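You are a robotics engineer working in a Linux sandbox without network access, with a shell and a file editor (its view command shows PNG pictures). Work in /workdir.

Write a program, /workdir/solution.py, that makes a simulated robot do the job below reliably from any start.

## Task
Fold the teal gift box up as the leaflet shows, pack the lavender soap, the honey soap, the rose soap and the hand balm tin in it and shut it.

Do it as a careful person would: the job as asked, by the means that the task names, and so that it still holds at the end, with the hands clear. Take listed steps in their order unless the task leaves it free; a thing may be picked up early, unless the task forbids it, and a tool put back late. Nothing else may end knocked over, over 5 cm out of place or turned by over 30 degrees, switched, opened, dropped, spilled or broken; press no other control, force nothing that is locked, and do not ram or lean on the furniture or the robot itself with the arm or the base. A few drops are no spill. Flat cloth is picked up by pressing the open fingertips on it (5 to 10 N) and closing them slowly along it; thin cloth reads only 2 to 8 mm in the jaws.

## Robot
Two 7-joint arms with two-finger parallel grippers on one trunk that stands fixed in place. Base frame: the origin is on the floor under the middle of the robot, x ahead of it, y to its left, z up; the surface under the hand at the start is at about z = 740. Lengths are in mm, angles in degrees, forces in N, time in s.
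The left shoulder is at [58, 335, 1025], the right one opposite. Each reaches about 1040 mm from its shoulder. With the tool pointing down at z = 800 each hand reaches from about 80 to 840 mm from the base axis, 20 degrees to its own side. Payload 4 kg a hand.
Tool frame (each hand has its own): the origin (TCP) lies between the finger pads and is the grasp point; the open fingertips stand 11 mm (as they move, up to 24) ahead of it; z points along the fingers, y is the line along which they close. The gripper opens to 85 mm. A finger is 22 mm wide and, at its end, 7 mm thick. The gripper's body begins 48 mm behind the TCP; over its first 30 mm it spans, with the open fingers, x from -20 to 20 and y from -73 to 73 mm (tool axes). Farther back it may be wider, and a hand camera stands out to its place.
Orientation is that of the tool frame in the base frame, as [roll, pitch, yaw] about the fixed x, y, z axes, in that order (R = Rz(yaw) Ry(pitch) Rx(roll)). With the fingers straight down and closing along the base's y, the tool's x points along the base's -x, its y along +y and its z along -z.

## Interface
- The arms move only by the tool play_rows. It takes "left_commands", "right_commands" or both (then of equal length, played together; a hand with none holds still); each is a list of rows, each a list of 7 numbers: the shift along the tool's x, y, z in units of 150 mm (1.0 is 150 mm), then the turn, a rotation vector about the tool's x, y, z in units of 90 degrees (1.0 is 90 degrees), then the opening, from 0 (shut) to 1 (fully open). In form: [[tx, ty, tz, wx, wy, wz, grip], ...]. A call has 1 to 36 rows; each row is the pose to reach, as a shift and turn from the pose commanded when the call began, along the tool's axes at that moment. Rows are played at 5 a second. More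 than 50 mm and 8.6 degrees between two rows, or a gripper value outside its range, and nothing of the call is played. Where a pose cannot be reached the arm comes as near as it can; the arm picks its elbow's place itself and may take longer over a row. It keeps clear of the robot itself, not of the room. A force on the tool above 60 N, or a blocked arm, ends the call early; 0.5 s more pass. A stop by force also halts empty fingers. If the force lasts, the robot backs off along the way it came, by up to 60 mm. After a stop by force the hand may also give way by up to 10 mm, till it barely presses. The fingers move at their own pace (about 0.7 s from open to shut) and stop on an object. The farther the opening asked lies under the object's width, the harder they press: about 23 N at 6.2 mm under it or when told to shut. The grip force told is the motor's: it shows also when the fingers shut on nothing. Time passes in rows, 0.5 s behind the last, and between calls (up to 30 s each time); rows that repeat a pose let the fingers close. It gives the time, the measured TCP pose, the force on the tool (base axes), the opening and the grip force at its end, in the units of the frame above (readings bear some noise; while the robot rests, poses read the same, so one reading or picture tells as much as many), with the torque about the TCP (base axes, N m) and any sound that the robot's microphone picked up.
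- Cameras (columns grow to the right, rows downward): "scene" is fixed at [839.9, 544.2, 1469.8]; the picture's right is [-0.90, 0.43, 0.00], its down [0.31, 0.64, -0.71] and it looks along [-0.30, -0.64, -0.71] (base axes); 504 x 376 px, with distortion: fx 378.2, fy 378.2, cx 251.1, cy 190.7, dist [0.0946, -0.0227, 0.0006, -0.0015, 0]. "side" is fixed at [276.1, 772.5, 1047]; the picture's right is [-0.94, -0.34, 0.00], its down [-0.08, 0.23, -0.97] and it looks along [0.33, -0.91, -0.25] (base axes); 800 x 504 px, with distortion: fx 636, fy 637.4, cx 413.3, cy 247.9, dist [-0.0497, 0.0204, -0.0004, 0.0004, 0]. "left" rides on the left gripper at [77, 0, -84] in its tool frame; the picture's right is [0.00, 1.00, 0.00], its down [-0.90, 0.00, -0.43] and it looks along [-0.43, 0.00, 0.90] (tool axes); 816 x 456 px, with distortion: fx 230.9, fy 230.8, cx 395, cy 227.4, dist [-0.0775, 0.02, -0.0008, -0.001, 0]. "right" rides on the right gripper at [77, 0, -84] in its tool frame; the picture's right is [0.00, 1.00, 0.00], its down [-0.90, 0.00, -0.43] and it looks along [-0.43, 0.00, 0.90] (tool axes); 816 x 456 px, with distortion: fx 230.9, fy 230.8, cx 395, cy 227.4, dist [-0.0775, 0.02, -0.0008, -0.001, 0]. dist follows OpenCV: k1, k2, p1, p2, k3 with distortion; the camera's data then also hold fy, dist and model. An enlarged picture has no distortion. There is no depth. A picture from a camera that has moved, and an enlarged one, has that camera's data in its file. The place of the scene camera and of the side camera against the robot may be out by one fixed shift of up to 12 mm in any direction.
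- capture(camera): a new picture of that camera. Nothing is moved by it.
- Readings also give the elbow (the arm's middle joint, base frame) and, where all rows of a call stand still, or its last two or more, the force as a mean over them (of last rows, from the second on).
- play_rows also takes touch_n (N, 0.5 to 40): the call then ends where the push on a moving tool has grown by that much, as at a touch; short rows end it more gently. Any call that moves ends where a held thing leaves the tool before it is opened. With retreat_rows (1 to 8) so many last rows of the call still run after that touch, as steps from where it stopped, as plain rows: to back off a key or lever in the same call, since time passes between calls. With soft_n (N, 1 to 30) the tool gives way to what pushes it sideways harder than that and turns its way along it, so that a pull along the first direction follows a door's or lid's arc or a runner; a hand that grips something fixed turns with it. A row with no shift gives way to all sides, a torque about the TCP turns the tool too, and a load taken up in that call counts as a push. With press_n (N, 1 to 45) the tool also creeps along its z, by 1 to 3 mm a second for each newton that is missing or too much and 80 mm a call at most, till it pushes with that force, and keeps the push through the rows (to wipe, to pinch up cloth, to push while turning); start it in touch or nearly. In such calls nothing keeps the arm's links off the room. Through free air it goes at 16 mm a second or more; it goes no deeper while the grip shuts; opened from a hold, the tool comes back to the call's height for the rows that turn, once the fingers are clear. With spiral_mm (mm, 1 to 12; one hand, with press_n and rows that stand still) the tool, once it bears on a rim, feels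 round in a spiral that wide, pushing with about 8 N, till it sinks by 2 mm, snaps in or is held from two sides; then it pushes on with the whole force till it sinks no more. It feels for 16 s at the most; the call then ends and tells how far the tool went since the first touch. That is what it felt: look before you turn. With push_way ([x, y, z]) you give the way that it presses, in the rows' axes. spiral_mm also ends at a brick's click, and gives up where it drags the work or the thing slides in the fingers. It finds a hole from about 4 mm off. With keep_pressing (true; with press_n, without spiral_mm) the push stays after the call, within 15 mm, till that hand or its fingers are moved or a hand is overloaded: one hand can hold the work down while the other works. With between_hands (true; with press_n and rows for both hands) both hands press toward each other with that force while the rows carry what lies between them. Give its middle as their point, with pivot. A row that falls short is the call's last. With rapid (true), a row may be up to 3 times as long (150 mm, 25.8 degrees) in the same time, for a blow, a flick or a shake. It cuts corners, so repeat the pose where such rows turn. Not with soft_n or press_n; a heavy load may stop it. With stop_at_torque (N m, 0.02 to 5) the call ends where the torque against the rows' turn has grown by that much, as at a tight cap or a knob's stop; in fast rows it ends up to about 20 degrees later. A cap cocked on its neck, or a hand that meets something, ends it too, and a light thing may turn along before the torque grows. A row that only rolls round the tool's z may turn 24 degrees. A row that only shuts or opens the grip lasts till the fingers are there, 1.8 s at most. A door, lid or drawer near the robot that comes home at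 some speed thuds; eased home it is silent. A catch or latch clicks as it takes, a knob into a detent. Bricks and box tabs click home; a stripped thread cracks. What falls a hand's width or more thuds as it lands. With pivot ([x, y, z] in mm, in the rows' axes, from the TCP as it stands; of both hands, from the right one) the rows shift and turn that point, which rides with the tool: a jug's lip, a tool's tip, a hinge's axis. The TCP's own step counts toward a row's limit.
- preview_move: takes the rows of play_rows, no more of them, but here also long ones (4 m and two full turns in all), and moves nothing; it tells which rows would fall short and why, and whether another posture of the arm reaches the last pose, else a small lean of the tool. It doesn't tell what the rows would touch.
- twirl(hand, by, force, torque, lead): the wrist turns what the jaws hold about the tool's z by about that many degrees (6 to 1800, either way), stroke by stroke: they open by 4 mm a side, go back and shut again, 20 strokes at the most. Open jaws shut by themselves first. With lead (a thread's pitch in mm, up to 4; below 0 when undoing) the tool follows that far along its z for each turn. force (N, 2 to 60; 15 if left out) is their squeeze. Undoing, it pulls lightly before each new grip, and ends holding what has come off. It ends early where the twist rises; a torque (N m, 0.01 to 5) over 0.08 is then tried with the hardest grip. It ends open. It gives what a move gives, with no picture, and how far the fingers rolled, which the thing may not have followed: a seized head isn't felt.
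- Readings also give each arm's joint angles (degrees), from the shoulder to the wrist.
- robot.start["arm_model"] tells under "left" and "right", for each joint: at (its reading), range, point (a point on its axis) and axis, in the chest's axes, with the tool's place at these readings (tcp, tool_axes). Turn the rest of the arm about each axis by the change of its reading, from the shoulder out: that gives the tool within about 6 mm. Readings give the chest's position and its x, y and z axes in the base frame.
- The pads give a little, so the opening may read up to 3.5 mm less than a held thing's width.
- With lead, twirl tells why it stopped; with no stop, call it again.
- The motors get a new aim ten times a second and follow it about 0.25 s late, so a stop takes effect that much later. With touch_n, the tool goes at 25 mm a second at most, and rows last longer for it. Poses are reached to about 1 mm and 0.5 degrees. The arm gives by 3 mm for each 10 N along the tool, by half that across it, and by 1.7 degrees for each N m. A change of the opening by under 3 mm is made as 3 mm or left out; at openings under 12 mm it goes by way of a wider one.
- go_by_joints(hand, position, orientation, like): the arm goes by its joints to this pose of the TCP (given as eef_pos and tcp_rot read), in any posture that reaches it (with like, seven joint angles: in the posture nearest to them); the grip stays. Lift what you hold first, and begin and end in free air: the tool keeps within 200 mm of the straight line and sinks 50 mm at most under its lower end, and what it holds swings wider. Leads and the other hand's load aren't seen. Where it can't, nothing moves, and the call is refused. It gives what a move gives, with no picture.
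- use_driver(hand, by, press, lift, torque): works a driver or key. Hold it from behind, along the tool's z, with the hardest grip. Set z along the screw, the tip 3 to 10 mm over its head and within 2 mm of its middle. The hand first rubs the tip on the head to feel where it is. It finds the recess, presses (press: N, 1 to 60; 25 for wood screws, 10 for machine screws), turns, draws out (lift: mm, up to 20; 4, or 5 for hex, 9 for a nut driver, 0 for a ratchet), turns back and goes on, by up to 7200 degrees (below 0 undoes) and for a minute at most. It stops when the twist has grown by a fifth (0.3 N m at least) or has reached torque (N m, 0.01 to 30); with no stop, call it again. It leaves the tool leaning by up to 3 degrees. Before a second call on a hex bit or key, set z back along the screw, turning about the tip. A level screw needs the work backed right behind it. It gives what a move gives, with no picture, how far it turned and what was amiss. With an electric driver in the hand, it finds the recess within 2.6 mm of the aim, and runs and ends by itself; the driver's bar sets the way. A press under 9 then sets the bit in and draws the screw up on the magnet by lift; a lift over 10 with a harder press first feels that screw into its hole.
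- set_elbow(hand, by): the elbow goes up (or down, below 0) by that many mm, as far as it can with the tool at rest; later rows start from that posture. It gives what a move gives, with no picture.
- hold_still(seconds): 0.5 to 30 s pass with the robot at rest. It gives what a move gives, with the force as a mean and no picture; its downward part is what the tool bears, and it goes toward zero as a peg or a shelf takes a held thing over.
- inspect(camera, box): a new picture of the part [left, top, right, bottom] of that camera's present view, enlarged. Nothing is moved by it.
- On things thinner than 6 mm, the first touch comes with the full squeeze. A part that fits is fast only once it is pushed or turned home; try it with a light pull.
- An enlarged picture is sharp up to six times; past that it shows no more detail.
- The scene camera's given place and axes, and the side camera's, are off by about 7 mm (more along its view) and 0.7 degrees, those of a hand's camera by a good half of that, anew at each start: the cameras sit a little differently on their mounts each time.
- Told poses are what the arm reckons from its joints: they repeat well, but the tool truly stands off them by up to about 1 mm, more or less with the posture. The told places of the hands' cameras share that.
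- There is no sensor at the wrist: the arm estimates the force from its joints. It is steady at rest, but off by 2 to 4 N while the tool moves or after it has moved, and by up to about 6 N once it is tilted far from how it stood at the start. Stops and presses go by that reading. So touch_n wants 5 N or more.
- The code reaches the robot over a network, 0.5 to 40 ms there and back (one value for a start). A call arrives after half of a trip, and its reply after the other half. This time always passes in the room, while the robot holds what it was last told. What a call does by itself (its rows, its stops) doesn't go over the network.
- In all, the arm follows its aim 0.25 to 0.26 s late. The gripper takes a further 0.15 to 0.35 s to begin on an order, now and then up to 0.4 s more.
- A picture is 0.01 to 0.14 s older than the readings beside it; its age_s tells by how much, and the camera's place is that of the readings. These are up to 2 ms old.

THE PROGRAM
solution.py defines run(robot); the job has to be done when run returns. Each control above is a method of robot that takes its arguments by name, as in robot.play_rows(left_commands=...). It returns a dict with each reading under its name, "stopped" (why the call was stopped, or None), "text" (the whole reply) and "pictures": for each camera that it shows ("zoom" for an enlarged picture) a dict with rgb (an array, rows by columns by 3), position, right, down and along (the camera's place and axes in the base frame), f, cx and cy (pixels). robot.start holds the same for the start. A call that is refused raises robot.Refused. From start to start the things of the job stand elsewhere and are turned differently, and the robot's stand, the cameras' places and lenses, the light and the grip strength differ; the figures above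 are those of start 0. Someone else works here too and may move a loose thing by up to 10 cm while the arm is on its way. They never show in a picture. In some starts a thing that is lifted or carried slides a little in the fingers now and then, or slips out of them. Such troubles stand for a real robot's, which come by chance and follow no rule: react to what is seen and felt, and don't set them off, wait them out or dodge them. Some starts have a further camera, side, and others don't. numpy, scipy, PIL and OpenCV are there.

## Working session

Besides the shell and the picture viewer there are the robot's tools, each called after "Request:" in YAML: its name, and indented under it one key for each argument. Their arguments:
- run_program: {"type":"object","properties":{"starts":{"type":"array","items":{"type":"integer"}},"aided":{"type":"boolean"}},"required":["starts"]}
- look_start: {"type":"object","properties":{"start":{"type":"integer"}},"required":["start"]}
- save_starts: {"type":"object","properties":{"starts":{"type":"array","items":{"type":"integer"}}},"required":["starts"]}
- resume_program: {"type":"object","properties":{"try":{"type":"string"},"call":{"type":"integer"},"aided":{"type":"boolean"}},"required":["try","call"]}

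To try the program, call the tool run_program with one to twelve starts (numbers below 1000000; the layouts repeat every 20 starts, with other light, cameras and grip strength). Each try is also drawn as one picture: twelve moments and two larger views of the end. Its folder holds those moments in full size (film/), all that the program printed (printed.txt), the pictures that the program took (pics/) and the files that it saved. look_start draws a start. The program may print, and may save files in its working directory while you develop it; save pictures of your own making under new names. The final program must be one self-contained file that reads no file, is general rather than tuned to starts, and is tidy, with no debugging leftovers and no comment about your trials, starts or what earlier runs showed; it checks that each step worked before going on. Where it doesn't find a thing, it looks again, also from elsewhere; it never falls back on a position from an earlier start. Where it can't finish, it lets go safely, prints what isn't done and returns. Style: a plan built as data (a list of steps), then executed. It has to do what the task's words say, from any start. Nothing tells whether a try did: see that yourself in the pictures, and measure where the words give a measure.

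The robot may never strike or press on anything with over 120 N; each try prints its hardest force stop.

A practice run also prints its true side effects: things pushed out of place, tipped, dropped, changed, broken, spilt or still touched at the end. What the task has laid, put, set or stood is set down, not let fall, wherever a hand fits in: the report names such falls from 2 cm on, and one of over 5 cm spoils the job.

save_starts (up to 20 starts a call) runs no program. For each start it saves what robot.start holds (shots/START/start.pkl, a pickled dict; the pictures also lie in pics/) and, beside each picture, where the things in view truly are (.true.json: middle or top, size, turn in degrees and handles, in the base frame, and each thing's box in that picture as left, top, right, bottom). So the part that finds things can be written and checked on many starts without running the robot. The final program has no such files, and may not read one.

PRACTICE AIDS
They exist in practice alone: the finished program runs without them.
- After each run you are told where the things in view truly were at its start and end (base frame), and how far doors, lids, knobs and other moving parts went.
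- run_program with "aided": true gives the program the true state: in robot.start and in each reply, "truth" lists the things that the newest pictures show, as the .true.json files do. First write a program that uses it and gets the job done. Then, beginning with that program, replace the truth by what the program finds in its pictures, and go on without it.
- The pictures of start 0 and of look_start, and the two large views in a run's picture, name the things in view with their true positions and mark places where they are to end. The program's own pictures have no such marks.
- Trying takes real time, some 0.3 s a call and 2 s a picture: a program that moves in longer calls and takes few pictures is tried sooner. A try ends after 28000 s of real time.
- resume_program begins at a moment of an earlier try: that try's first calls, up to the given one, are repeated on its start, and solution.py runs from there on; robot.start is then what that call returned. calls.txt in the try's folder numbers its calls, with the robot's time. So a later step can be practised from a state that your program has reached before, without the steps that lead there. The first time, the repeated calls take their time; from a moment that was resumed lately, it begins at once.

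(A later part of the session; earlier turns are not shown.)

```bash
cd /workdir && wc -l src/*.py dev/wrap.py && cat src/a_base.py src/b_box.py src/e_arms.py
```

```text
   66 src/a_base.py
   91 src/b_box.py
  222 src/c_see.py
   72 src/d_items.py
  155 src/e_arms.py
  118 src/f_bench.py
  180 src/g_items.py
  235 src/h_fold.py
   34 src/i_plan.py
  106 dev/wrap.py
 1279 total
"""Folds the teal gift box, packs the three soaps and the tin in it and shuts it.

Box frame: the origin is on the table under the middle of the box's floor, X runs across the box
away from the robot, Y toward the lid, Z up. The "back" hand is the one on the lid's side.
Lengths are in mm, angles in degrees, forces in N.
"""
from collections import namedtuple

import cv2
import numpy as np
from scipy.optimize import least_squares
from scipy.spatial.transform import Rotation

HANDS = ("left", "right")
SIDE = {"left": 1, "right": -1}
UP = np.array([0.0, 0.0, 1.0])
DOWN = np.diag([-1.0, 1.0, -1.0])
TABLE = 740.0


class Trouble(Exception):
    """Something did not go as it should."""


# ---------------------------------------------------------------- geometry

def vec(*values):
    return np.array(values, float)


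def unit(v):
    return np.asarray(v, float) / np.linalg.norm(v)


def sin(degrees):
    return np.sin(np.radians(degrees))


def cos(degrees):
    return np.cos(np.radians(degrees))


def turn(axis, degrees):
    x, y, z = unit(axis)
    cross = np.array([[0, -z, y], [z, 0, -x], [-y, x, 0]])
    return np.eye(3) + sin(degrees) * cross + (1 - cos(degrees)) * cross @ cross


def heading(v):
    return np.degrees(np.arctan2(v[1], v[0]))


def level(degrees):
    """The horizontal unit vector with this heading."""
    return vec(cos(degrees), sin(degrees), 0)


def wrap(degrees, period=360.0):
    return (degrees + period / 2) % period - period / 2


def span(first, last, step):
    """Values from first to last, both included, at most `step` apart."""
    return np.linspace(first, last, int(np.ceil(abs(last - first) / step)) + 1)


# ---------------------------------------------------------------- the box

CARD = 2.8
Panel = namedtuple("Panel", "parent hinge outward outline")


def cut_blank():
    """The panels as they lie flat, each after the one that it hangs on."""
    def whole(half):
        return half + [(-x, y) for x, y in reversed(half)]

    panels = {
        "floor": (None, (0, 0), (0, 1), whole([(101.5, -66.5), (101.5, 66.5)])),
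        "front wall": ("floor", (0, -66.5), (0, -1), whole([(102, -66.5), (102, -114.5)])),
        "wall top": ("front wall", (0, -114.5), (0, -1), whole([(98, -114.5), (98, -121.5)])),
        "inner wall": ("wall top", (0, -121.5), (0, -1), whole(
            [(98, -121.5), (96.5, -167), (73, -167), (72, -170), (40, -170), (39, -167)])),
        "back wall": ("floor", (0, 66.5), (0, 1), whole([(102, 66.5), (102, 114.5)])),
        "lid": ("back wall", (0, 114.5), (0, 1), whole([(97, 114.5), (97, 237.5)])),
        "flap": ("lid", (0, 237.5), (0, 1), whole([(92, 237.5), (81, 278)])),
    }
    paired = {
        "side": ("floor", (101.5, 0), (1, 0), [(101.5, -63), (149.5, -63), (149.5, 63), (101.5, 63)]),
        "front ear": ("side", (126, -63), (0, -1),
                      [(105, -63), (147.5, -63), (147.5, -102.5), (137.5, -123), (105, -123)]),
        "back ear": ("side", (126, 63), (0, 1), [(105, 63), (147.5, 63), (147.5, 99), (137.5, 119.3), (105, 119.3)]),
        "wing": ("lid", (97, 176), (1, 0),
                 [(97, 120), (107, 124), (117, 132.3), (127, 146), (137, 166.5), (137, 216), (97, 232)]),
    }
    for name, (parent, hinge, outward, outline) in paired.items():
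        for word, sign in (("near ", -1), ("far ", 1)):
            flip = vec(sign, 1)
            panels[word + name] = (word + parent if parent in paired else parent,
                                   hinge * flip, outward * flip, outline * flip)
    return {name: Panel(parent, vec(*hinge, CARD / 2), vec(*outward, 0), np.array(outline, float))
            for name, (parent, hinge, outward, outline) in panels.items()}


PANELS = cut_blank()


def folds_of(angles):
    """For each panel, the turn and shift from its flat place to its folded one, in the box frame."""
    folds = {None: (np.eye(3), np.zeros(3))}
    for name, panel in PANELS.items():
        R, t = folds[panel.parent]
        own = turn((panel.outward[1], -panel.outward[0], 0), angles.get(name, 0.0))
        folds[name] = R @ own, t + R @ (panel.hinge - own @ panel.hinge)
    return folds


def outer_face(name, angles, out, along=0.0):
    """A point on a panel's outer face, `out` from its hinge, and that face's normal, in the box frame."""
    panel, (R, t) = PANELS[name], folds_of(angles)[name]
    flat = panel.hinge + out * panel.outward + along * abs(panel.outward[[1, 0, 2]]) - UP * CARD / 2
    return R @ flat + t, -R[:, 2]


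class Box:
    """Where the box is and how far each of its panels is folded."""

    def __init__(self, centre, yaw, mirror=1, angles=None):
        self.centre, self.yaw, self.mirror = np.array(centre, float), float(yaw), mirror
        self.angles = dict.fromkeys(PANELS, 0.0) if angles is None else angles
        self.axes = turn(UP, yaw) * [mirror, 1, 1]

    def moved(self, by=0.0, turned=0.0):
        return Box(self.centre + by, self.yaw + turned, self.mirror, self.angles)

    def folded(self, angles):
        return Box(self.centre, self.yaw, self.mirror, {**self.angles, **angles})

    def at(self, point):
        return self.centre + np.asarray(point, float) @ self.axes.T

    def way(self, *direction):
        return self.axes @ vec(*direction)

    def local(self, point):
        return (point - self.centre) @ self.axes

    def folds(self):
        return folds_of(self.angles)

    def outline(self):
        """The corners of all panels in the base frame."""
        folds = self.folds()
        return self.at(np.vstack([np.insert(panel.outline, 2, CARD / 2, axis=1) @ folds[name][0].T + folds[name][1]
                                  for name, panel in PANELS.items()]))


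# ---------------------------------------------------------------- moving the hands

def tool_axes(fingers, camera):
    """The axes of a tool whose fingers point one way, with its camera toward the other."""
    z = unit(fingers)
    x = unit(camera - z * (z @ camera))
    return np.column_stack([x, np.cross(z, x), z])


def finger_reach(opening):
    """How far the fingertips stand ahead of the TCP at this opening."""
    return float(np.interp(opening, [0, 10, 20, 30, 40, 50, 60, 70, 80, 85],
                           [24.2, 24.6, 24.5, 23.8, 22.6, 21.1, 19.0, 16.3, 12.9, 10.9]))


class Pose:
    """A place of the TCP, the tool's axes and an opening."""

    def __init__(self, p, R, opening):
        self.p, self.R, self.opening = np.array(p, float), R, float(opening)

    @classmethod
    def at_tip(cls, tip, R, opening):
        return cls(tip - R[:, 2] * finger_reach(opening), R, opening)

    @property
    def tip(self):
        return self.p + self.R[:, 2] * finger_reach(self.opening)

    def shifted(self, by):
        return Pose(self.p + by, self.R, self.opening)

    def raised(self, height):
        """The same pose with the fingertips at least this high over the table."""
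        return self.shifted(UP * max(0.0, TABLE + height - self.tip[2]))

    def opened(self, opening):
        return Pose(self.p, self.R, opening)

    def within_reach(self, hand):
        """The same pose, leant outward as far as the arm needs it to get there."""
        pose, shoulder = self, vec(58, 335 * SIDE[hand], 1025)
        for lean in range(1, 25):
            if np.linalg.norm(pose.p - 310 * pose.R[:, 2] - shoulder) < 724:
                break
            pose = Pose(self.p, turn(np.cross(self.p - shoulder, UP), lean) @ self.R, self.opening)
        return pose


def lean_and_yaw(hand, R):
    """Splits the tool's axes into a lean from the vertical and a yaw within the wrist's range."""
    axis = np.cross(-UP, R[:, 2])
    size = np.linalg.norm(axis)
    lean = axis / max(size, 1e-9) * np.arctan2(size, -R[2, 2])
    upright = Rotation.from_rotvec(-lean).as_matrix() @ R
    middle = 120.0 * SIDE[hand]
    return lean, middle + wrap(heading(-upright[:, 0]) - middle)


def between(hand, a, b, mm, degrees=8.0):
    """Rows from pose a (left out) to pose b."""
    (lean_a, yaw_a), (lean_b, yaw_b) = lean_and_yaw(hand, a.R), lean_and_yaw(hand, b.R)
    swing = np.hypot(yaw_b - yaw_a, 1.3 * np.degrees(np.linalg.norm(lean_b - lean_a)))
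    count = int(max(1, np.ceil(np.linalg.norm(b.p - a.p) / mm - 1e-6), np.ceil(swing / degrees)))
    rows = []
    for t in np.arange(1, count + 1) / count:
        lean = Rotation.from_rotvec(lean_a + t * (lean_b - lean_a)).as_matrix()
        rows.append(Pose(a.p + t * (b.p - a.p), lean @ turn(UP, yaw_a + t * (yaw_b - yaw_a)) @ DOWN, b.opening))
    return rows


class Arms:
    """Moves the hands to poses that are given in the base frame."""

    def __init__(self, robot):
        self.robot, self.reading = robot, robot.start
        self.aim = {hand: self.measured(hand) for hand in HANDS}
        self.clicks = 0

    def measured(self, hand):
        R = Rotation.from_euler("xyz", self.reading[hand + "_tcp_rot"], degrees=True).as_matrix()
        return Pose(self.reading[hand + "_eef_pos"], R, np.clip(self.width(hand), 0, 85))

    def width(self, hand):
        return self.reading[hand + "_grip_width"]

    def sync(self, hand):
        self.aim[hand] = self.measured(hand).opened(self.aim[hand].opening)

    def play(self, paths, **options):
        """Plays rows for one hand or both; True if they all ran to their end."""
        count = max(map(len, paths.values()))
        paths = {hand: rows + rows[-1:] * (count - len(rows)) for hand, rows in paths.items()}
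        for first in range(0, count, 36):
            part = {hand: rows[first:first + 36] for hand, rows in paths.items()}
            commands = {hand + "_commands": [self._row(hand, pose) for pose in rows] for hand, rows in part.items()}
            self.reading = self.robot.play_rows(**commands, **options)
            self.clicks += "click" in self.reading["text"]
            ended = bool(self.reading["stopped"]) or any("out of reach" in key for key in self.reading)
            for hand, rows in part.items():
                self.aim[hand] = rows[-1]
                if ended or "press_n" in options:
                    self.sync(hand)
            if ended:
                return False
        return True

    def _row(self, hand, pose):
        start = self.aim[hand]
        shift = start.R.T @ (pose.p - start.p) / 150.0
        spin = Rotation.from_matrix(start.R.T @ pose.R).as_rotvec() / (np.pi / 2)
        return [float(value) for value in (*shift, *spin, np.clip(pose.opening / 85.0, 0, 1))]

    def path(self, hand, poses, mm=45.0):
        return [row for a, b in zip([self.aim[hand], *poses], poses) for row in between(hand, a, b, mm)]

    def together(self, poses, mm=45.0):
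        """Moves each of the named hands through its poses; they have to arrive."""
        if not self.play({hand: self.path(hand, own, mm) for hand, own in poses.items()}):
            raise Trouble("a move was cut short: %s" % (self.reading["stopped"] or "out of reach"))

    def move(self, hand, *poses, mm=45.0):
        self.together({hand: poses}, mm)

    def go(self, hand, *poses, mm=45.0):
        """A move through free air; what is missing at its end is made up."""
        self.move(hand, *poses, mm=mm)
        now, goal = self.measured(hand), poses[-1]
        if np.linalg.norm(now.p - goal.p) > 1.0 or abs(now.R - goal.R).max() > 0.012:
            self.sync(hand)
            self.move(hand, goal)

    def go_by_joints(self, hand, pose):
        """Goes to the pose with the elbow out and the wrist at the start of its range."""
        angles = Rotation.from_matrix(pose.R).as_euler("xyz", degrees=True)
        self.reading = self.robot.go_by_joints(hand=hand, position=pose.p.tolist(), orientation=angles.tolist(),
                                               like=[-30, 25, -60, 95, 22, 70, 145])
        self.sync(hand)

    def grip(self, hand, opening):
        self.play({hand: [self.aim[hand].opened(opening)]})
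        return self.width(hand)

    def touch(self, hand, by, newtons=6.0, mm=1.5):
        """Goes on by this shift until the tool meets something; True if it did."""
        self.play({hand: self.path(hand, [self.aim[hand].shifted(by)], mm)}, touch_n=newtons)
        return bool(self.reading["stopped"])

    def press(self, hand, way, newtons, rows, **options):
        way = (self.aim[hand].R.T @ unit(way)).tolist()
        if not self.play({hand: rows}, press_n=newtons, push_way=way, **options):
            raise Trouble("a press was cut short")

    def wait(self, seconds):
        self.reading = self.robot.hold_still(seconds=seconds)
```

```bash
cd /workdir && cat src/f_bench.py src/h_fold.py src/i_plan.py
```

```text
# ---------------------------------------------------------------- knowing where things are

TO_ROBOT, AWAY, TO_FRONT, TO_BACK = (-1, 0), (1, 0), (0, -1), (0, 1)
STATIONS = {"front": (0, -180, 130), "back": (0, 300, 130)}
SURE, FAINT = 0.55, 0.3


class Bench:
    """What the robot knows of the table, and its means to look at it and to move about over it."""

    def __init__(self, robot):
        self.robot, self.arms = robot, Arms(robot)
        self.mounts = {camera: np.zeros(6) for camera in (*HANDS, "scene")}
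        self.box = self.goal = None
        self.leaflet = np.inf
        self.items = {}

    def hand(self, role):
        return "left" if (role == "back") == (self.goal.mirror > 0) else "right"

    def role(self, hand):
        return "back" if hand == self.hand("back") else "front"

    def pose(self, tip, camera, opening=0, lean=(0, 0)):
        """The pose with the fingertips at a point of the box frame and the wrist leaning toward its X and Y."""
        fingers = self.box.way(*-np.tan(np.radians(lean)), -1)
        return Pose.at_tip(self.box.at(tip), tool_axes(fingers, self.box.way(*camera, 0)), opening)

    def against(self, face, camera, lean=(0, 0), gap=0.0, opening=0, finger=None):
        """The pose in which the shut fingers, or one of the open ones, touch a face given as (point, normal)."""
        point, normal = face
        axes = self.box.axes.T @ self.pose((0, 0, 0), camera, opening, lean).R
        if finger is None:
            middle, profile = 0.0, [(-13.5, -7), (-7, 0), (7, 0), (13.5, -7)]
        else:
            side = np.sign(axes[:2, 1] @ finger)
            middle, profile = side * (opening / 2 + 3.5), [(-3.5, 0), (3.5, 0), (10 * side, -7)]
        corners = np.array([(x, y, z) for x in (-11, 11) for y, z in profile]) @ axes.T
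        return self.pose(point + normal * (gap - (corners @ normal).min()) - middle * axes[:, 1], camera, opening, lean)

    def travel(self, hand, pose, height=100):
        """Goes over the box to a pose; where the way is long, by the hand's own end of the box."""
        start, end = self.arms.aim[hand].raised(height), pose.raised(height)
        rows = between(hand, start, end, 45)
        halfway = rows[len(rows) // 2]
        own_end = STATIONS[self.role(hand)][1]
        missing = np.sign(own_end) * max(0.0, np.sign(own_end) * (own_end - self.box.local(halfway.tip)[1]))
        detour = [halfway.shifted(self.box.way(0, missing, 0))] if len(rows) > 4 else []
        self.arms.go(hand, start, *detour, end, pose)

    def step_aside(self, hand, farther=0):
        x, y, z = STATIONS[self.role(hand)]
        self.travel(hand, self.pose((x, y + np.sign(y) * farther, z), TO_ROBOT), z)

    def views(self, *cameras):
        return [View(camera, self.robot.capture(camera=camera)["pictures"][camera], self.mounts[camera])
                for camera in cameras]

    def overlook(self, x=400.0):
        """Pictures of the whole table."""
        R = tool_axes(vec(sin(15), 0, -cos(15)), vec(-1, 0, 0))
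        poses = {hand: Pose((x, 280 * SIDE[hand], 1060), R, 85) for hand in HANDS}
        twisted = [hand for hand in HANDS if self.arms.reading[hand + "_joint angles"][2] > 20]
        self.arms.together({hand: [self.arms.aim[hand].raised(200)] + [poses[hand]] * (hand not in twisted)
                            for hand in HANDS})
        for hand in twisted:
            self.arms.go_by_joints(hand, poses[hand])
        return self.views(*HANDS, "scene")

    def survey(self):
        """Finds the blank, the leaflet and the items, and how the cameras truly sit on their mounts."""
        wide = self.overlook()
        box = search_box(wide, Box((550, 0, TABLE), 0), 400, np.arange(0, 360, 4))
        if agreement(wide, box) < 0.25 * sum(view.draw(box).sum() for view in wide):
            raise Trouble("the blank is not to be seen")
        x, y, _ = box.at((0, 50, 0))
        near = []
        for yaw in (180, 0):
            self.arms.together({hand: [Pose((max(x - 25, 420), np.clip(y, -80, 80) + 170 * SIDE[hand], TABLE + 150),
                                            turn(UP, yaw) @ DOWN, 85)] for hand in HANDS})
            near += self.views(*HANDS)
        again = search_box(near[-2:], box, 150, np.arange(-40, 41, 4))
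        if np.linalg.norm(again.centre - box.centre) > 22 or abs(again.yaw - box.yaw) > 5:
            raise Trouble("the blank was moved")
        self.box, self.mounts = fit_mounts(wide + near, box)
        self.leaflet = leaflet_foot(wide[:2], self.box)
        self.find_items(wide + near, ITEMS)

    def other_places(self, name):
        return [sighting.place for other, sighting in self.items.items() if other != name]

    def find_items(self, views, names):
        self.items = {name: sighting for name, sighting in self.items.items() if name not in names}
        for name in names:
            sighting = spot_item(views, ITEMS[name], vec(540, 0, TABLE), (320, 600), 4, np.arange(0, 180, 15),
                                 self.other_places(name))
            if sighting.score < SURE:
                raise Trouble("the %s is not to be seen" % name)
            self.items[name] = sighting

    def look(self, *loose, **expected):
        """Measures where the box is and how its panels stand; the loose ones may stand anyhow."""
        views = self.views(*HANDS)
        box = fit_box(views, self.box, loose)
        if box is None:
            views += self.views("scene")
            box = fit_box(views[:2], search_box(views, self.box, 130, np.arange(-45, 46, 3)), loose)
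        if box is None:
            raise Trouble("the box does not look as it should")
        self.box = box

    def check(self, wanted):
        """Looks at the panels, given as {name: (least, usual, most)}, and tells of those that stand wrongly."""
        self.box = self.box.folded({name: usual for name, (_, usual, _) in wanted.items()})
        self.look(*wanted)
        for name, (least, _, most) in wanted.items():
            if not least <= self.box.angles[name] <= most:
                raise Trouble("the %s stands at %.0f degrees" % (name, self.box.angles[name]))
# ---------------------------------------------------------------- folding

Hold = namedtuple("Hold", "tip camera opening lean newtons")
ON_FLOOR_FROM_BACK = Hold((0, 35, CARD), TO_FRONT, 50, (0, 30), 35)
ON_FLOOR_FROM_FRONT = Hold((0, 0, CARD), TO_ROBOT, 0, (0, -15), 22)
ON_LID = Hold((0, 135, CARD), TO_BACK, 50, (0, -30), 35)
ON_FRONT_WALL = Hold((0, -67.7, 51), TO_FRONT, 0, (0, -28), 20)


def front_angles(wall, top, inner):
    return {"front wall": wall, "wall top": top, "inner wall": inner}


class Folder(Packer):
    """Folds the box. Card springs back, so each crease is bent well past the angle that it is to keep."""

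    def __init__(self, robot):
        super().__init__(robot)
        self.holder = None

    def let_go(self):
        """Takes the holding hand off the box."""
        if self.holder:
            hand, self.holder = self.holder, None
            aim = self.arms.aim[hand]
            self.arms.move(hand, aim.shifted(UP * 25).opened(aim.opening + 10 * bool(aim.opening)), mm=8)
            self.arms.sync(hand)
            self.arms.move(hand, self.arms.aim[hand].raised(100))

    def hold(self, role, hold):
        """Presses the box on the table with one hand, and keeps it so."""
        hand, other = self.hand(role), self.hand("front" if role == "back" else "back")
        self.let_go()
        self.step_aside(other)

        def above(height):
            return self.pose(hold.tip + UP * height, hold.camera, hold.opening, hold.lean)

        self.travel(hand, above(100 - hold.tip[2]))
        self.look()
        self.arms.go(hand, above(100 - hold.tip[2]), above(16), mm=25)
        if not self.arms.touch(hand, -UP * 26):
            raise Trouble("there is nothing under the holding hand")
        self.holder = hand
        self.arms.press(hand, -UP, hold.newtons, [self.arms.aim[hand]] * 6, keep_pressing=True)
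        self.look()

    def lift_edge(self, hand, fingers, edge, angle):
        """Takes a lying edge up by friction. `edge` gives its place for an angle, `fingers` the pose for a place."""
        first = edge(angle)
        outward = unit((first - edge(angle + 45)) * [1, 1, 0])
        self.travel(hand, fingers(first * [1, 1, 0] + 7 * outward + UP * 7))
        if not self.arms.touch(hand, -UP * 9, 5, 1):
            self.arms.move(hand, self.arms.aim[hand].shifted(UP * 2.5))

        def arc(start, begin, angles):
            return [start.shifted(self.box.way(*(edge(t) - edge(begin)))) for t in angles]

        start = self.arms.aim[hand]
        self.arms.press(hand, self.box.way(*-outward), 12, [start] * 7 + arc(start, 0, np.arange(3, 46, 3)))
        self.arms.move(hand, *arc(self.arms.aim[hand], 45, (50, 55)), mm=6)

    def fold_up(self, role, name, along, over, dwell, wanted):
        """Stands a lying panel up and bends it over to the angle `over`."""
        hand, panel = self.hand(role), PANELS[name]
        length = ((panel.outline - panel.hinge[:2]) @ panel.outward[:2]).max()
        hinge = panel.hinge * [1, 1, 0] + along * abs(panel.outward[[1, 0, 2]])
        height = length * sin(55)

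        def fingers(edge):
            return self.pose(edge + 11 * panel.outward, panel.outward[:2])

        def at(out, z):
            return fingers(hinge + out * panel.outward + UP * z)

        if self.box.angles[name] < 35:
            self.lift_edge(hand, fingers, lambda t: hinge + length * (cos(t) * panel.outward + sin(t) * UP), 0)
        else:
            self.travel(hand, at(length, height))
        if over < 120:
            sweep = [at(CARD / 2 + height / np.tan(np.radians(over)), height)]
        else:
            low = CARD - 0.2 + length * sin(over)
            sweep = [at(-0.6 * length, low), at(length * cos(over) - 7, low)]
        self.arms.move(hand, at(CARD / 2, height), *sweep, mm=4)
        self.arms.wait(dwell)
        self.arms.move(hand, self.arms.aim[hand].shifted(UP * 12), at(-5, length + 12), at(25, length + 45), mm=10)
        self.check({name: wanted})

    def turn_in(self, role, name, over, wanted):
        """Swings an ear of a standing side in across the end of the floor."""
        hand, panel = self.hand(role), PANELS[name]
        across = np.sign(panel.hinge[0])
        front = role == "front"

        def push(angle, gap=0.0):
            point, normal = outer_face(name, {panel.parent: 90, name: angle}, 42 if front else 37)
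            return self.against((vec(*point[:2], 9), normal), (across, 0) if front else TO_ROBOT,
                                14 * front * normal[:2], gap)

        first = min(self.box.angles[name] - 15, 60) if self.box.angles[name] > 40 else -28
        self.travel(hand, push(first, 8))
        self.arms.move(hand, *[push(angle) for angle in span(first, over, 9)], mm=12)
        self.arms.wait(3)
        self.arms.move(hand, *[push(angle) for angle in span(over - 12, 62, 14)], push(62).raised(95), mm=15)
        self.check({name: wanted})

    def raise_front(self):
        """Rolls the front wall up against the ears, with the wall top and the inner wall bent after it."""
        hand = self.hand("front")

        def fingers(edge):
            return self.pose(edge + vec(0, -11, 0), TO_FRONT)

        def on_inner(wall, bend, out):
            return outer_face("inner wall", front_angles(wall, bend, bend), out)[0]

        self.lift_edge(hand, fingers, lambda t: on_inner(0, t / 2, 45.5), 0)
        self.arms.move(hand, *[fingers(on_inner(wall, 45, 31)) for wall in span(0, 90, 6)], mm=7)
        self.arms.wait(3)
        back = [fingers(on_inner(wall, bend, 31)) for wall, bend in zip(span(85, 45, 8), span(42, 18, 4.8))]
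        self.arms.move(hand, *back, fingers(vec(0, -150, 110)), mm=12)
        self.box = self.box.folded(front_angles(50, 35, 4))
        self.check({"front wall": (30, 50, 92)})

    def tuck_front(self):
        """Folds the inner wall down over the ears and presses it until its tabs click into the floor."""
        hand, clicks = self.hand("front"), self.arms.clicks

        def push(wall, top, gap=0.0):
            return self.against(outer_face("inner wall", front_angles(wall, top, 4), 28), TO_ROBOT,
                                gap=gap, opening=60, finger=TO_BACK)

        def pinch(inside, height, opening):
            return self.pose((0, inside - opening / 2, height), TO_ROBOT, opening)

        def bend(angle):
            (_, inside, height), _ = outer_face("inner wall", front_angles(90, 90, angle), 26 + angle / 15)
            return pinch(inside, height, inside + 68 + np.interp(angle, [0, 10, 30], [26, 22, 0]))

        self.travel(hand, push(42, 28, 10).shifted(UP * 40), 110)
        self.arms.move(hand, push(42, 28, 10), *[push(wall, 35) for wall in span(50, 90, 5)],
                       *[push(90, top) for top in span(42, 86, 7.5)], mm=8)
        squeeze = [pinch(opening - 68, z, opening) for opening, z in ((22, 23), (18, 24), (14, 26), (10, 29))]
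        self.arms.move(hand, *[pose for pose in [bend(angle) for angle in span(5, 60, 5)] + squeeze for _ in (0, 1)], mm=8)
        self.arms.grip(hand, 0)
        self.arms.grip(hand, 30)
        self.arms.go(hand, self.arms.aim[hand].raised(70), self.pose((0, -61, 66), TO_ROBOT), mm=15)
        self.arms.touch(hand, -UP * 20)
        self.arms.press(hand, -UP, 26, [self.arms.aim[hand]] * 8)
        self.arms.move(hand, self.arms.aim[hand].shifted(UP * 30), mm=10)
        self.arms.go(hand, self.pose((0, -150, 110), TO_ROBOT))
        self.box = self.box.folded({**front_angles(90, 90, 90), "near side": 89, "far side": 89,
                                    "near front ear": 90, "far front ear": 90})
        self.check({"front wall": (82, 90, 98)})
        if self.arms.clicks == clicks:
            raise Trouble("the tabs did not click")

    def raise_back(self):
        """Lifts the lid by a wing until the fingers fit under it, then pushes the back wall upright."""
        hand = self.hand("back")

        def on_wing(wall, opening, away=0.0):
            lid = np.interp(wall, [0, 15], [0, 9])
            point, normal = outer_face("lid", {"back wall": wall, "lid": lid}, 76, 96)
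            pose = self.pose(point - 16.4 * normal, TO_FRONT, opening, (0, 28 - wall - lid))
            return pose.shifted(-away * pose.R[:, 2])

        def under_lid(wall):
            return self.against(outer_face("lid", {"back wall": wall}, 102), TO_FRONT,
                                (0, np.interp(wall, [40, 90], [50, 30])))

        if self.box.angles["back wall"] < 12:
            self.travel(hand, on_wing(0, 56, 70))
            self.arms.go(hand, on_wing(0, 56), mm=20)
            self.arms.grip(hand, 0)
            self.arms.move(hand, *[on_wing(wall, 0) for wall in span(2.5, 42.5, 2.5)], mm=10)
            self.arms.wait(2)
            self.arms.move(hand, *[on_wing(wall, 0) for wall in span(38, 20, 3)], mm=12)
            self.arms.grip(hand, 56)
            self.arms.move(hand, on_wing(20, 56, 55), mm=25)
        behind = under_lid(9).shifted(self.box.way(0, 60, 0))
        self.arms.go(hand, behind.raised(150), behind, under_lid(9), mm=30)
        self.arms.move(hand, *[under_lid(wall) for wall in span(12, 99, 3)], mm=10)
        self.arms.wait(3)
        self.arms.move(hand, *[under_lid(wall) for wall in span(93, 36, 6)], mm=20)
        self.arms.move(hand, self.arms.aim[hand].shifted(self.box.way(0, 70, 0)))
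        self.box = self.box.folded({"lid": 5})
        self.check({"back wall": (28, 44, 95)})

    def shut(self):
        """Brings the lid over with one hand while the other steers its flap in behind the inner wall."""
        hand, helper = self.hand("back"), self.hand("front")
        heel = vec(0, 67.5, 32)

        def on_lid(wall, lid, gap=0.0):
            face = outer_face("lid", {"back wall": wall, "lid": lid}, np.interp(wall + lid, [60, 100], [102, 74]))
            if lid <= 55:
                return self.against(face, TO_ROBOT, (0, 45), gap, 85, TO_FRONT)
            lean = np.degrees(np.arcsin((face[0] - heel) @ face[1] / 85)) + 90 - lid
            return self.pose(heel + 42.5 * vec(0, -cos(lean), sin(lean)), TO_ROBOT, 85, (0, lean))

        def on_flap(lid, flap, gap=0.0):
            out = np.interp(lid, [64, 78], [32, 13])
            point, normal = outer_face("flap", {"back wall": 90, "lid": lid, "flap": flap}, out)
            return self.pose(point + gap * normal - 11 * vec(0, cos(28), sin(28)), TO_FRONT, 0, (0, -28))

        def draw_back(*shifts):
            self.arms.move(helper, *[self.arms.aim[helper].shifted(self.box.way(*by)) for by in shifts], mm=8)
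            self.arms.sync(helper)

        behind = on_lid(38, 0, 15).shifted(self.box.way(0, 40, 0))
        self.travel(hand, behind, 130)
        self.arms.move(hand, *[on_lid(wall, 6) for wall in span(34, 88, 5)],
                       *[on_lid(90, lid) for lid in span(10, 50, 4)], mm=12)
        self.holder = None
        draw_back((0, -14, 10), (0, -50, 20))
        self.arms.move(hand, *[on_lid(90, lid) for lid in span(52, 60, 2)], mm=12)
        self.arms.go(helper, on_flap(60, 45, 10).shifted(self.box.way(0, -30, 0)), on_flap(60, 45, 10), mm=25)
        self.arms.move(helper, *[on_flap(60, flap) for flap in span(50, 114, 6)], mm=8)
        lids = span(61, 78, 1)
        self.arms.together({hand: [on_lid(90, lid) for lid in lids],
                            helper: [on_flap(lid, np.interp(lid, [72, 78], [114, 106])) for lid in lids]})
        draw_back((0, -15, 4), (0, -100, 30))
        self.arms.move(hand, *[on_lid(90, lid) for lid in span(80, 91, 1)], mm=12)
        self.arms.wait(6)
        self.arms.move(hand, self.arms.aim[hand].shifted(self.box.way(0, 6, 10)), mm=2)
        self.arms.move(hand, self.arms.aim[hand].shifted(self.box.way(0, 70, 100)), mm=12)
        self.arms.wait(4)
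        self.box = self.box.folded({"back wall": 89, "flap": 87, "near back ear": 90, "far back ear": 90})
        self.check({"lid": (84, 91, 100)})

    def clear_hands(self):
        self.let_go()
        self.arms.together({hand: [self.arms.aim[hand].raised(220)] for hand in HANDS})
# ---------------------------------------------------------------- the plan

Step = namedtuple("Step", "what action arguments", defaults=[()])
SIDE_UP, EAR_IN, WING_UP, FLAP_UP = (72, 83, 97), (62, 80, 100), (78, 89, 102), (42, 58, 72)

PLAN = [
    Step("find the things", Folder.survey),
    Step("make room for the box", Folder.make_room),
    Step("lay the blank square", Folder.square_up),
    Step("hold the floor", Folder.hold, ("back", ON_FLOOR_FROM_BACK)),
    Step("fold the far side up", Folder.fold_up, ("front", "far side", -25, 153, 3, SIDE_UP)),
    Step("fold the near side up", Folder.fold_up, ("front", "near side", -25, 153, 3, SIDE_UP)),
    Step("turn the near front ear in", Folder.turn_in, ("front", "near front ear", 145, EAR_IN)),
    Step("turn the far front ear in", Folder.turn_in, ("front", "far front ear", 145, EAR_IN)),
    Step("fold the front wall up", Folder.raise_front),
    Step("lock the inner wall", Folder.tuck_front),
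    Step("hold the front wall", Folder.hold, ("front", ON_FRONT_WALL)),
    Step("turn the far back ear in", Folder.turn_in, ("back", "far back ear", 150, EAR_IN)),
    Step("turn the near back ear in", Folder.turn_in, ("back", "near back ear", 150, EAR_IN)),
    Step("hold the lid", Folder.hold, ("front", ON_LID)),
    Step("fold the near wing up", Folder.fold_up, ("back", "near wing", 19, 155, 5, WING_UP)),
    Step("fold the far wing up", Folder.fold_up, ("back", "far wing", 19, 155, 5, WING_UP)),
    Step("fold the flap up", Folder.fold_up, ("back", "flap", 45, 100, 1, FLAP_UP)),
    Step("hold the floor again", Folder.hold, ("front", ON_FLOOR_FROM_FRONT)),
    Step("fold the back wall up", Folder.raise_back),
    Step("let go of the box", Folder.let_go),
    Step("pack the lavender soap", Folder.pack, ("lavender soap", -1)),
    Step("pack the honey soap", Folder.pack, ("honey soap", 1)),
    Step("pack the rose soap", Folder.pack, ("rose soap", -1)),
    Step("pack the hand balm tin", Folder.pack, ("hand balm tin", 1)),
    Step("hold the front wall again", Folder.hold, ("front", ON_FRONT_WALL)),
    Step("shut the lid", Folder.shut),
    Step("take the hands away", Folder.clear_hands),
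]
```

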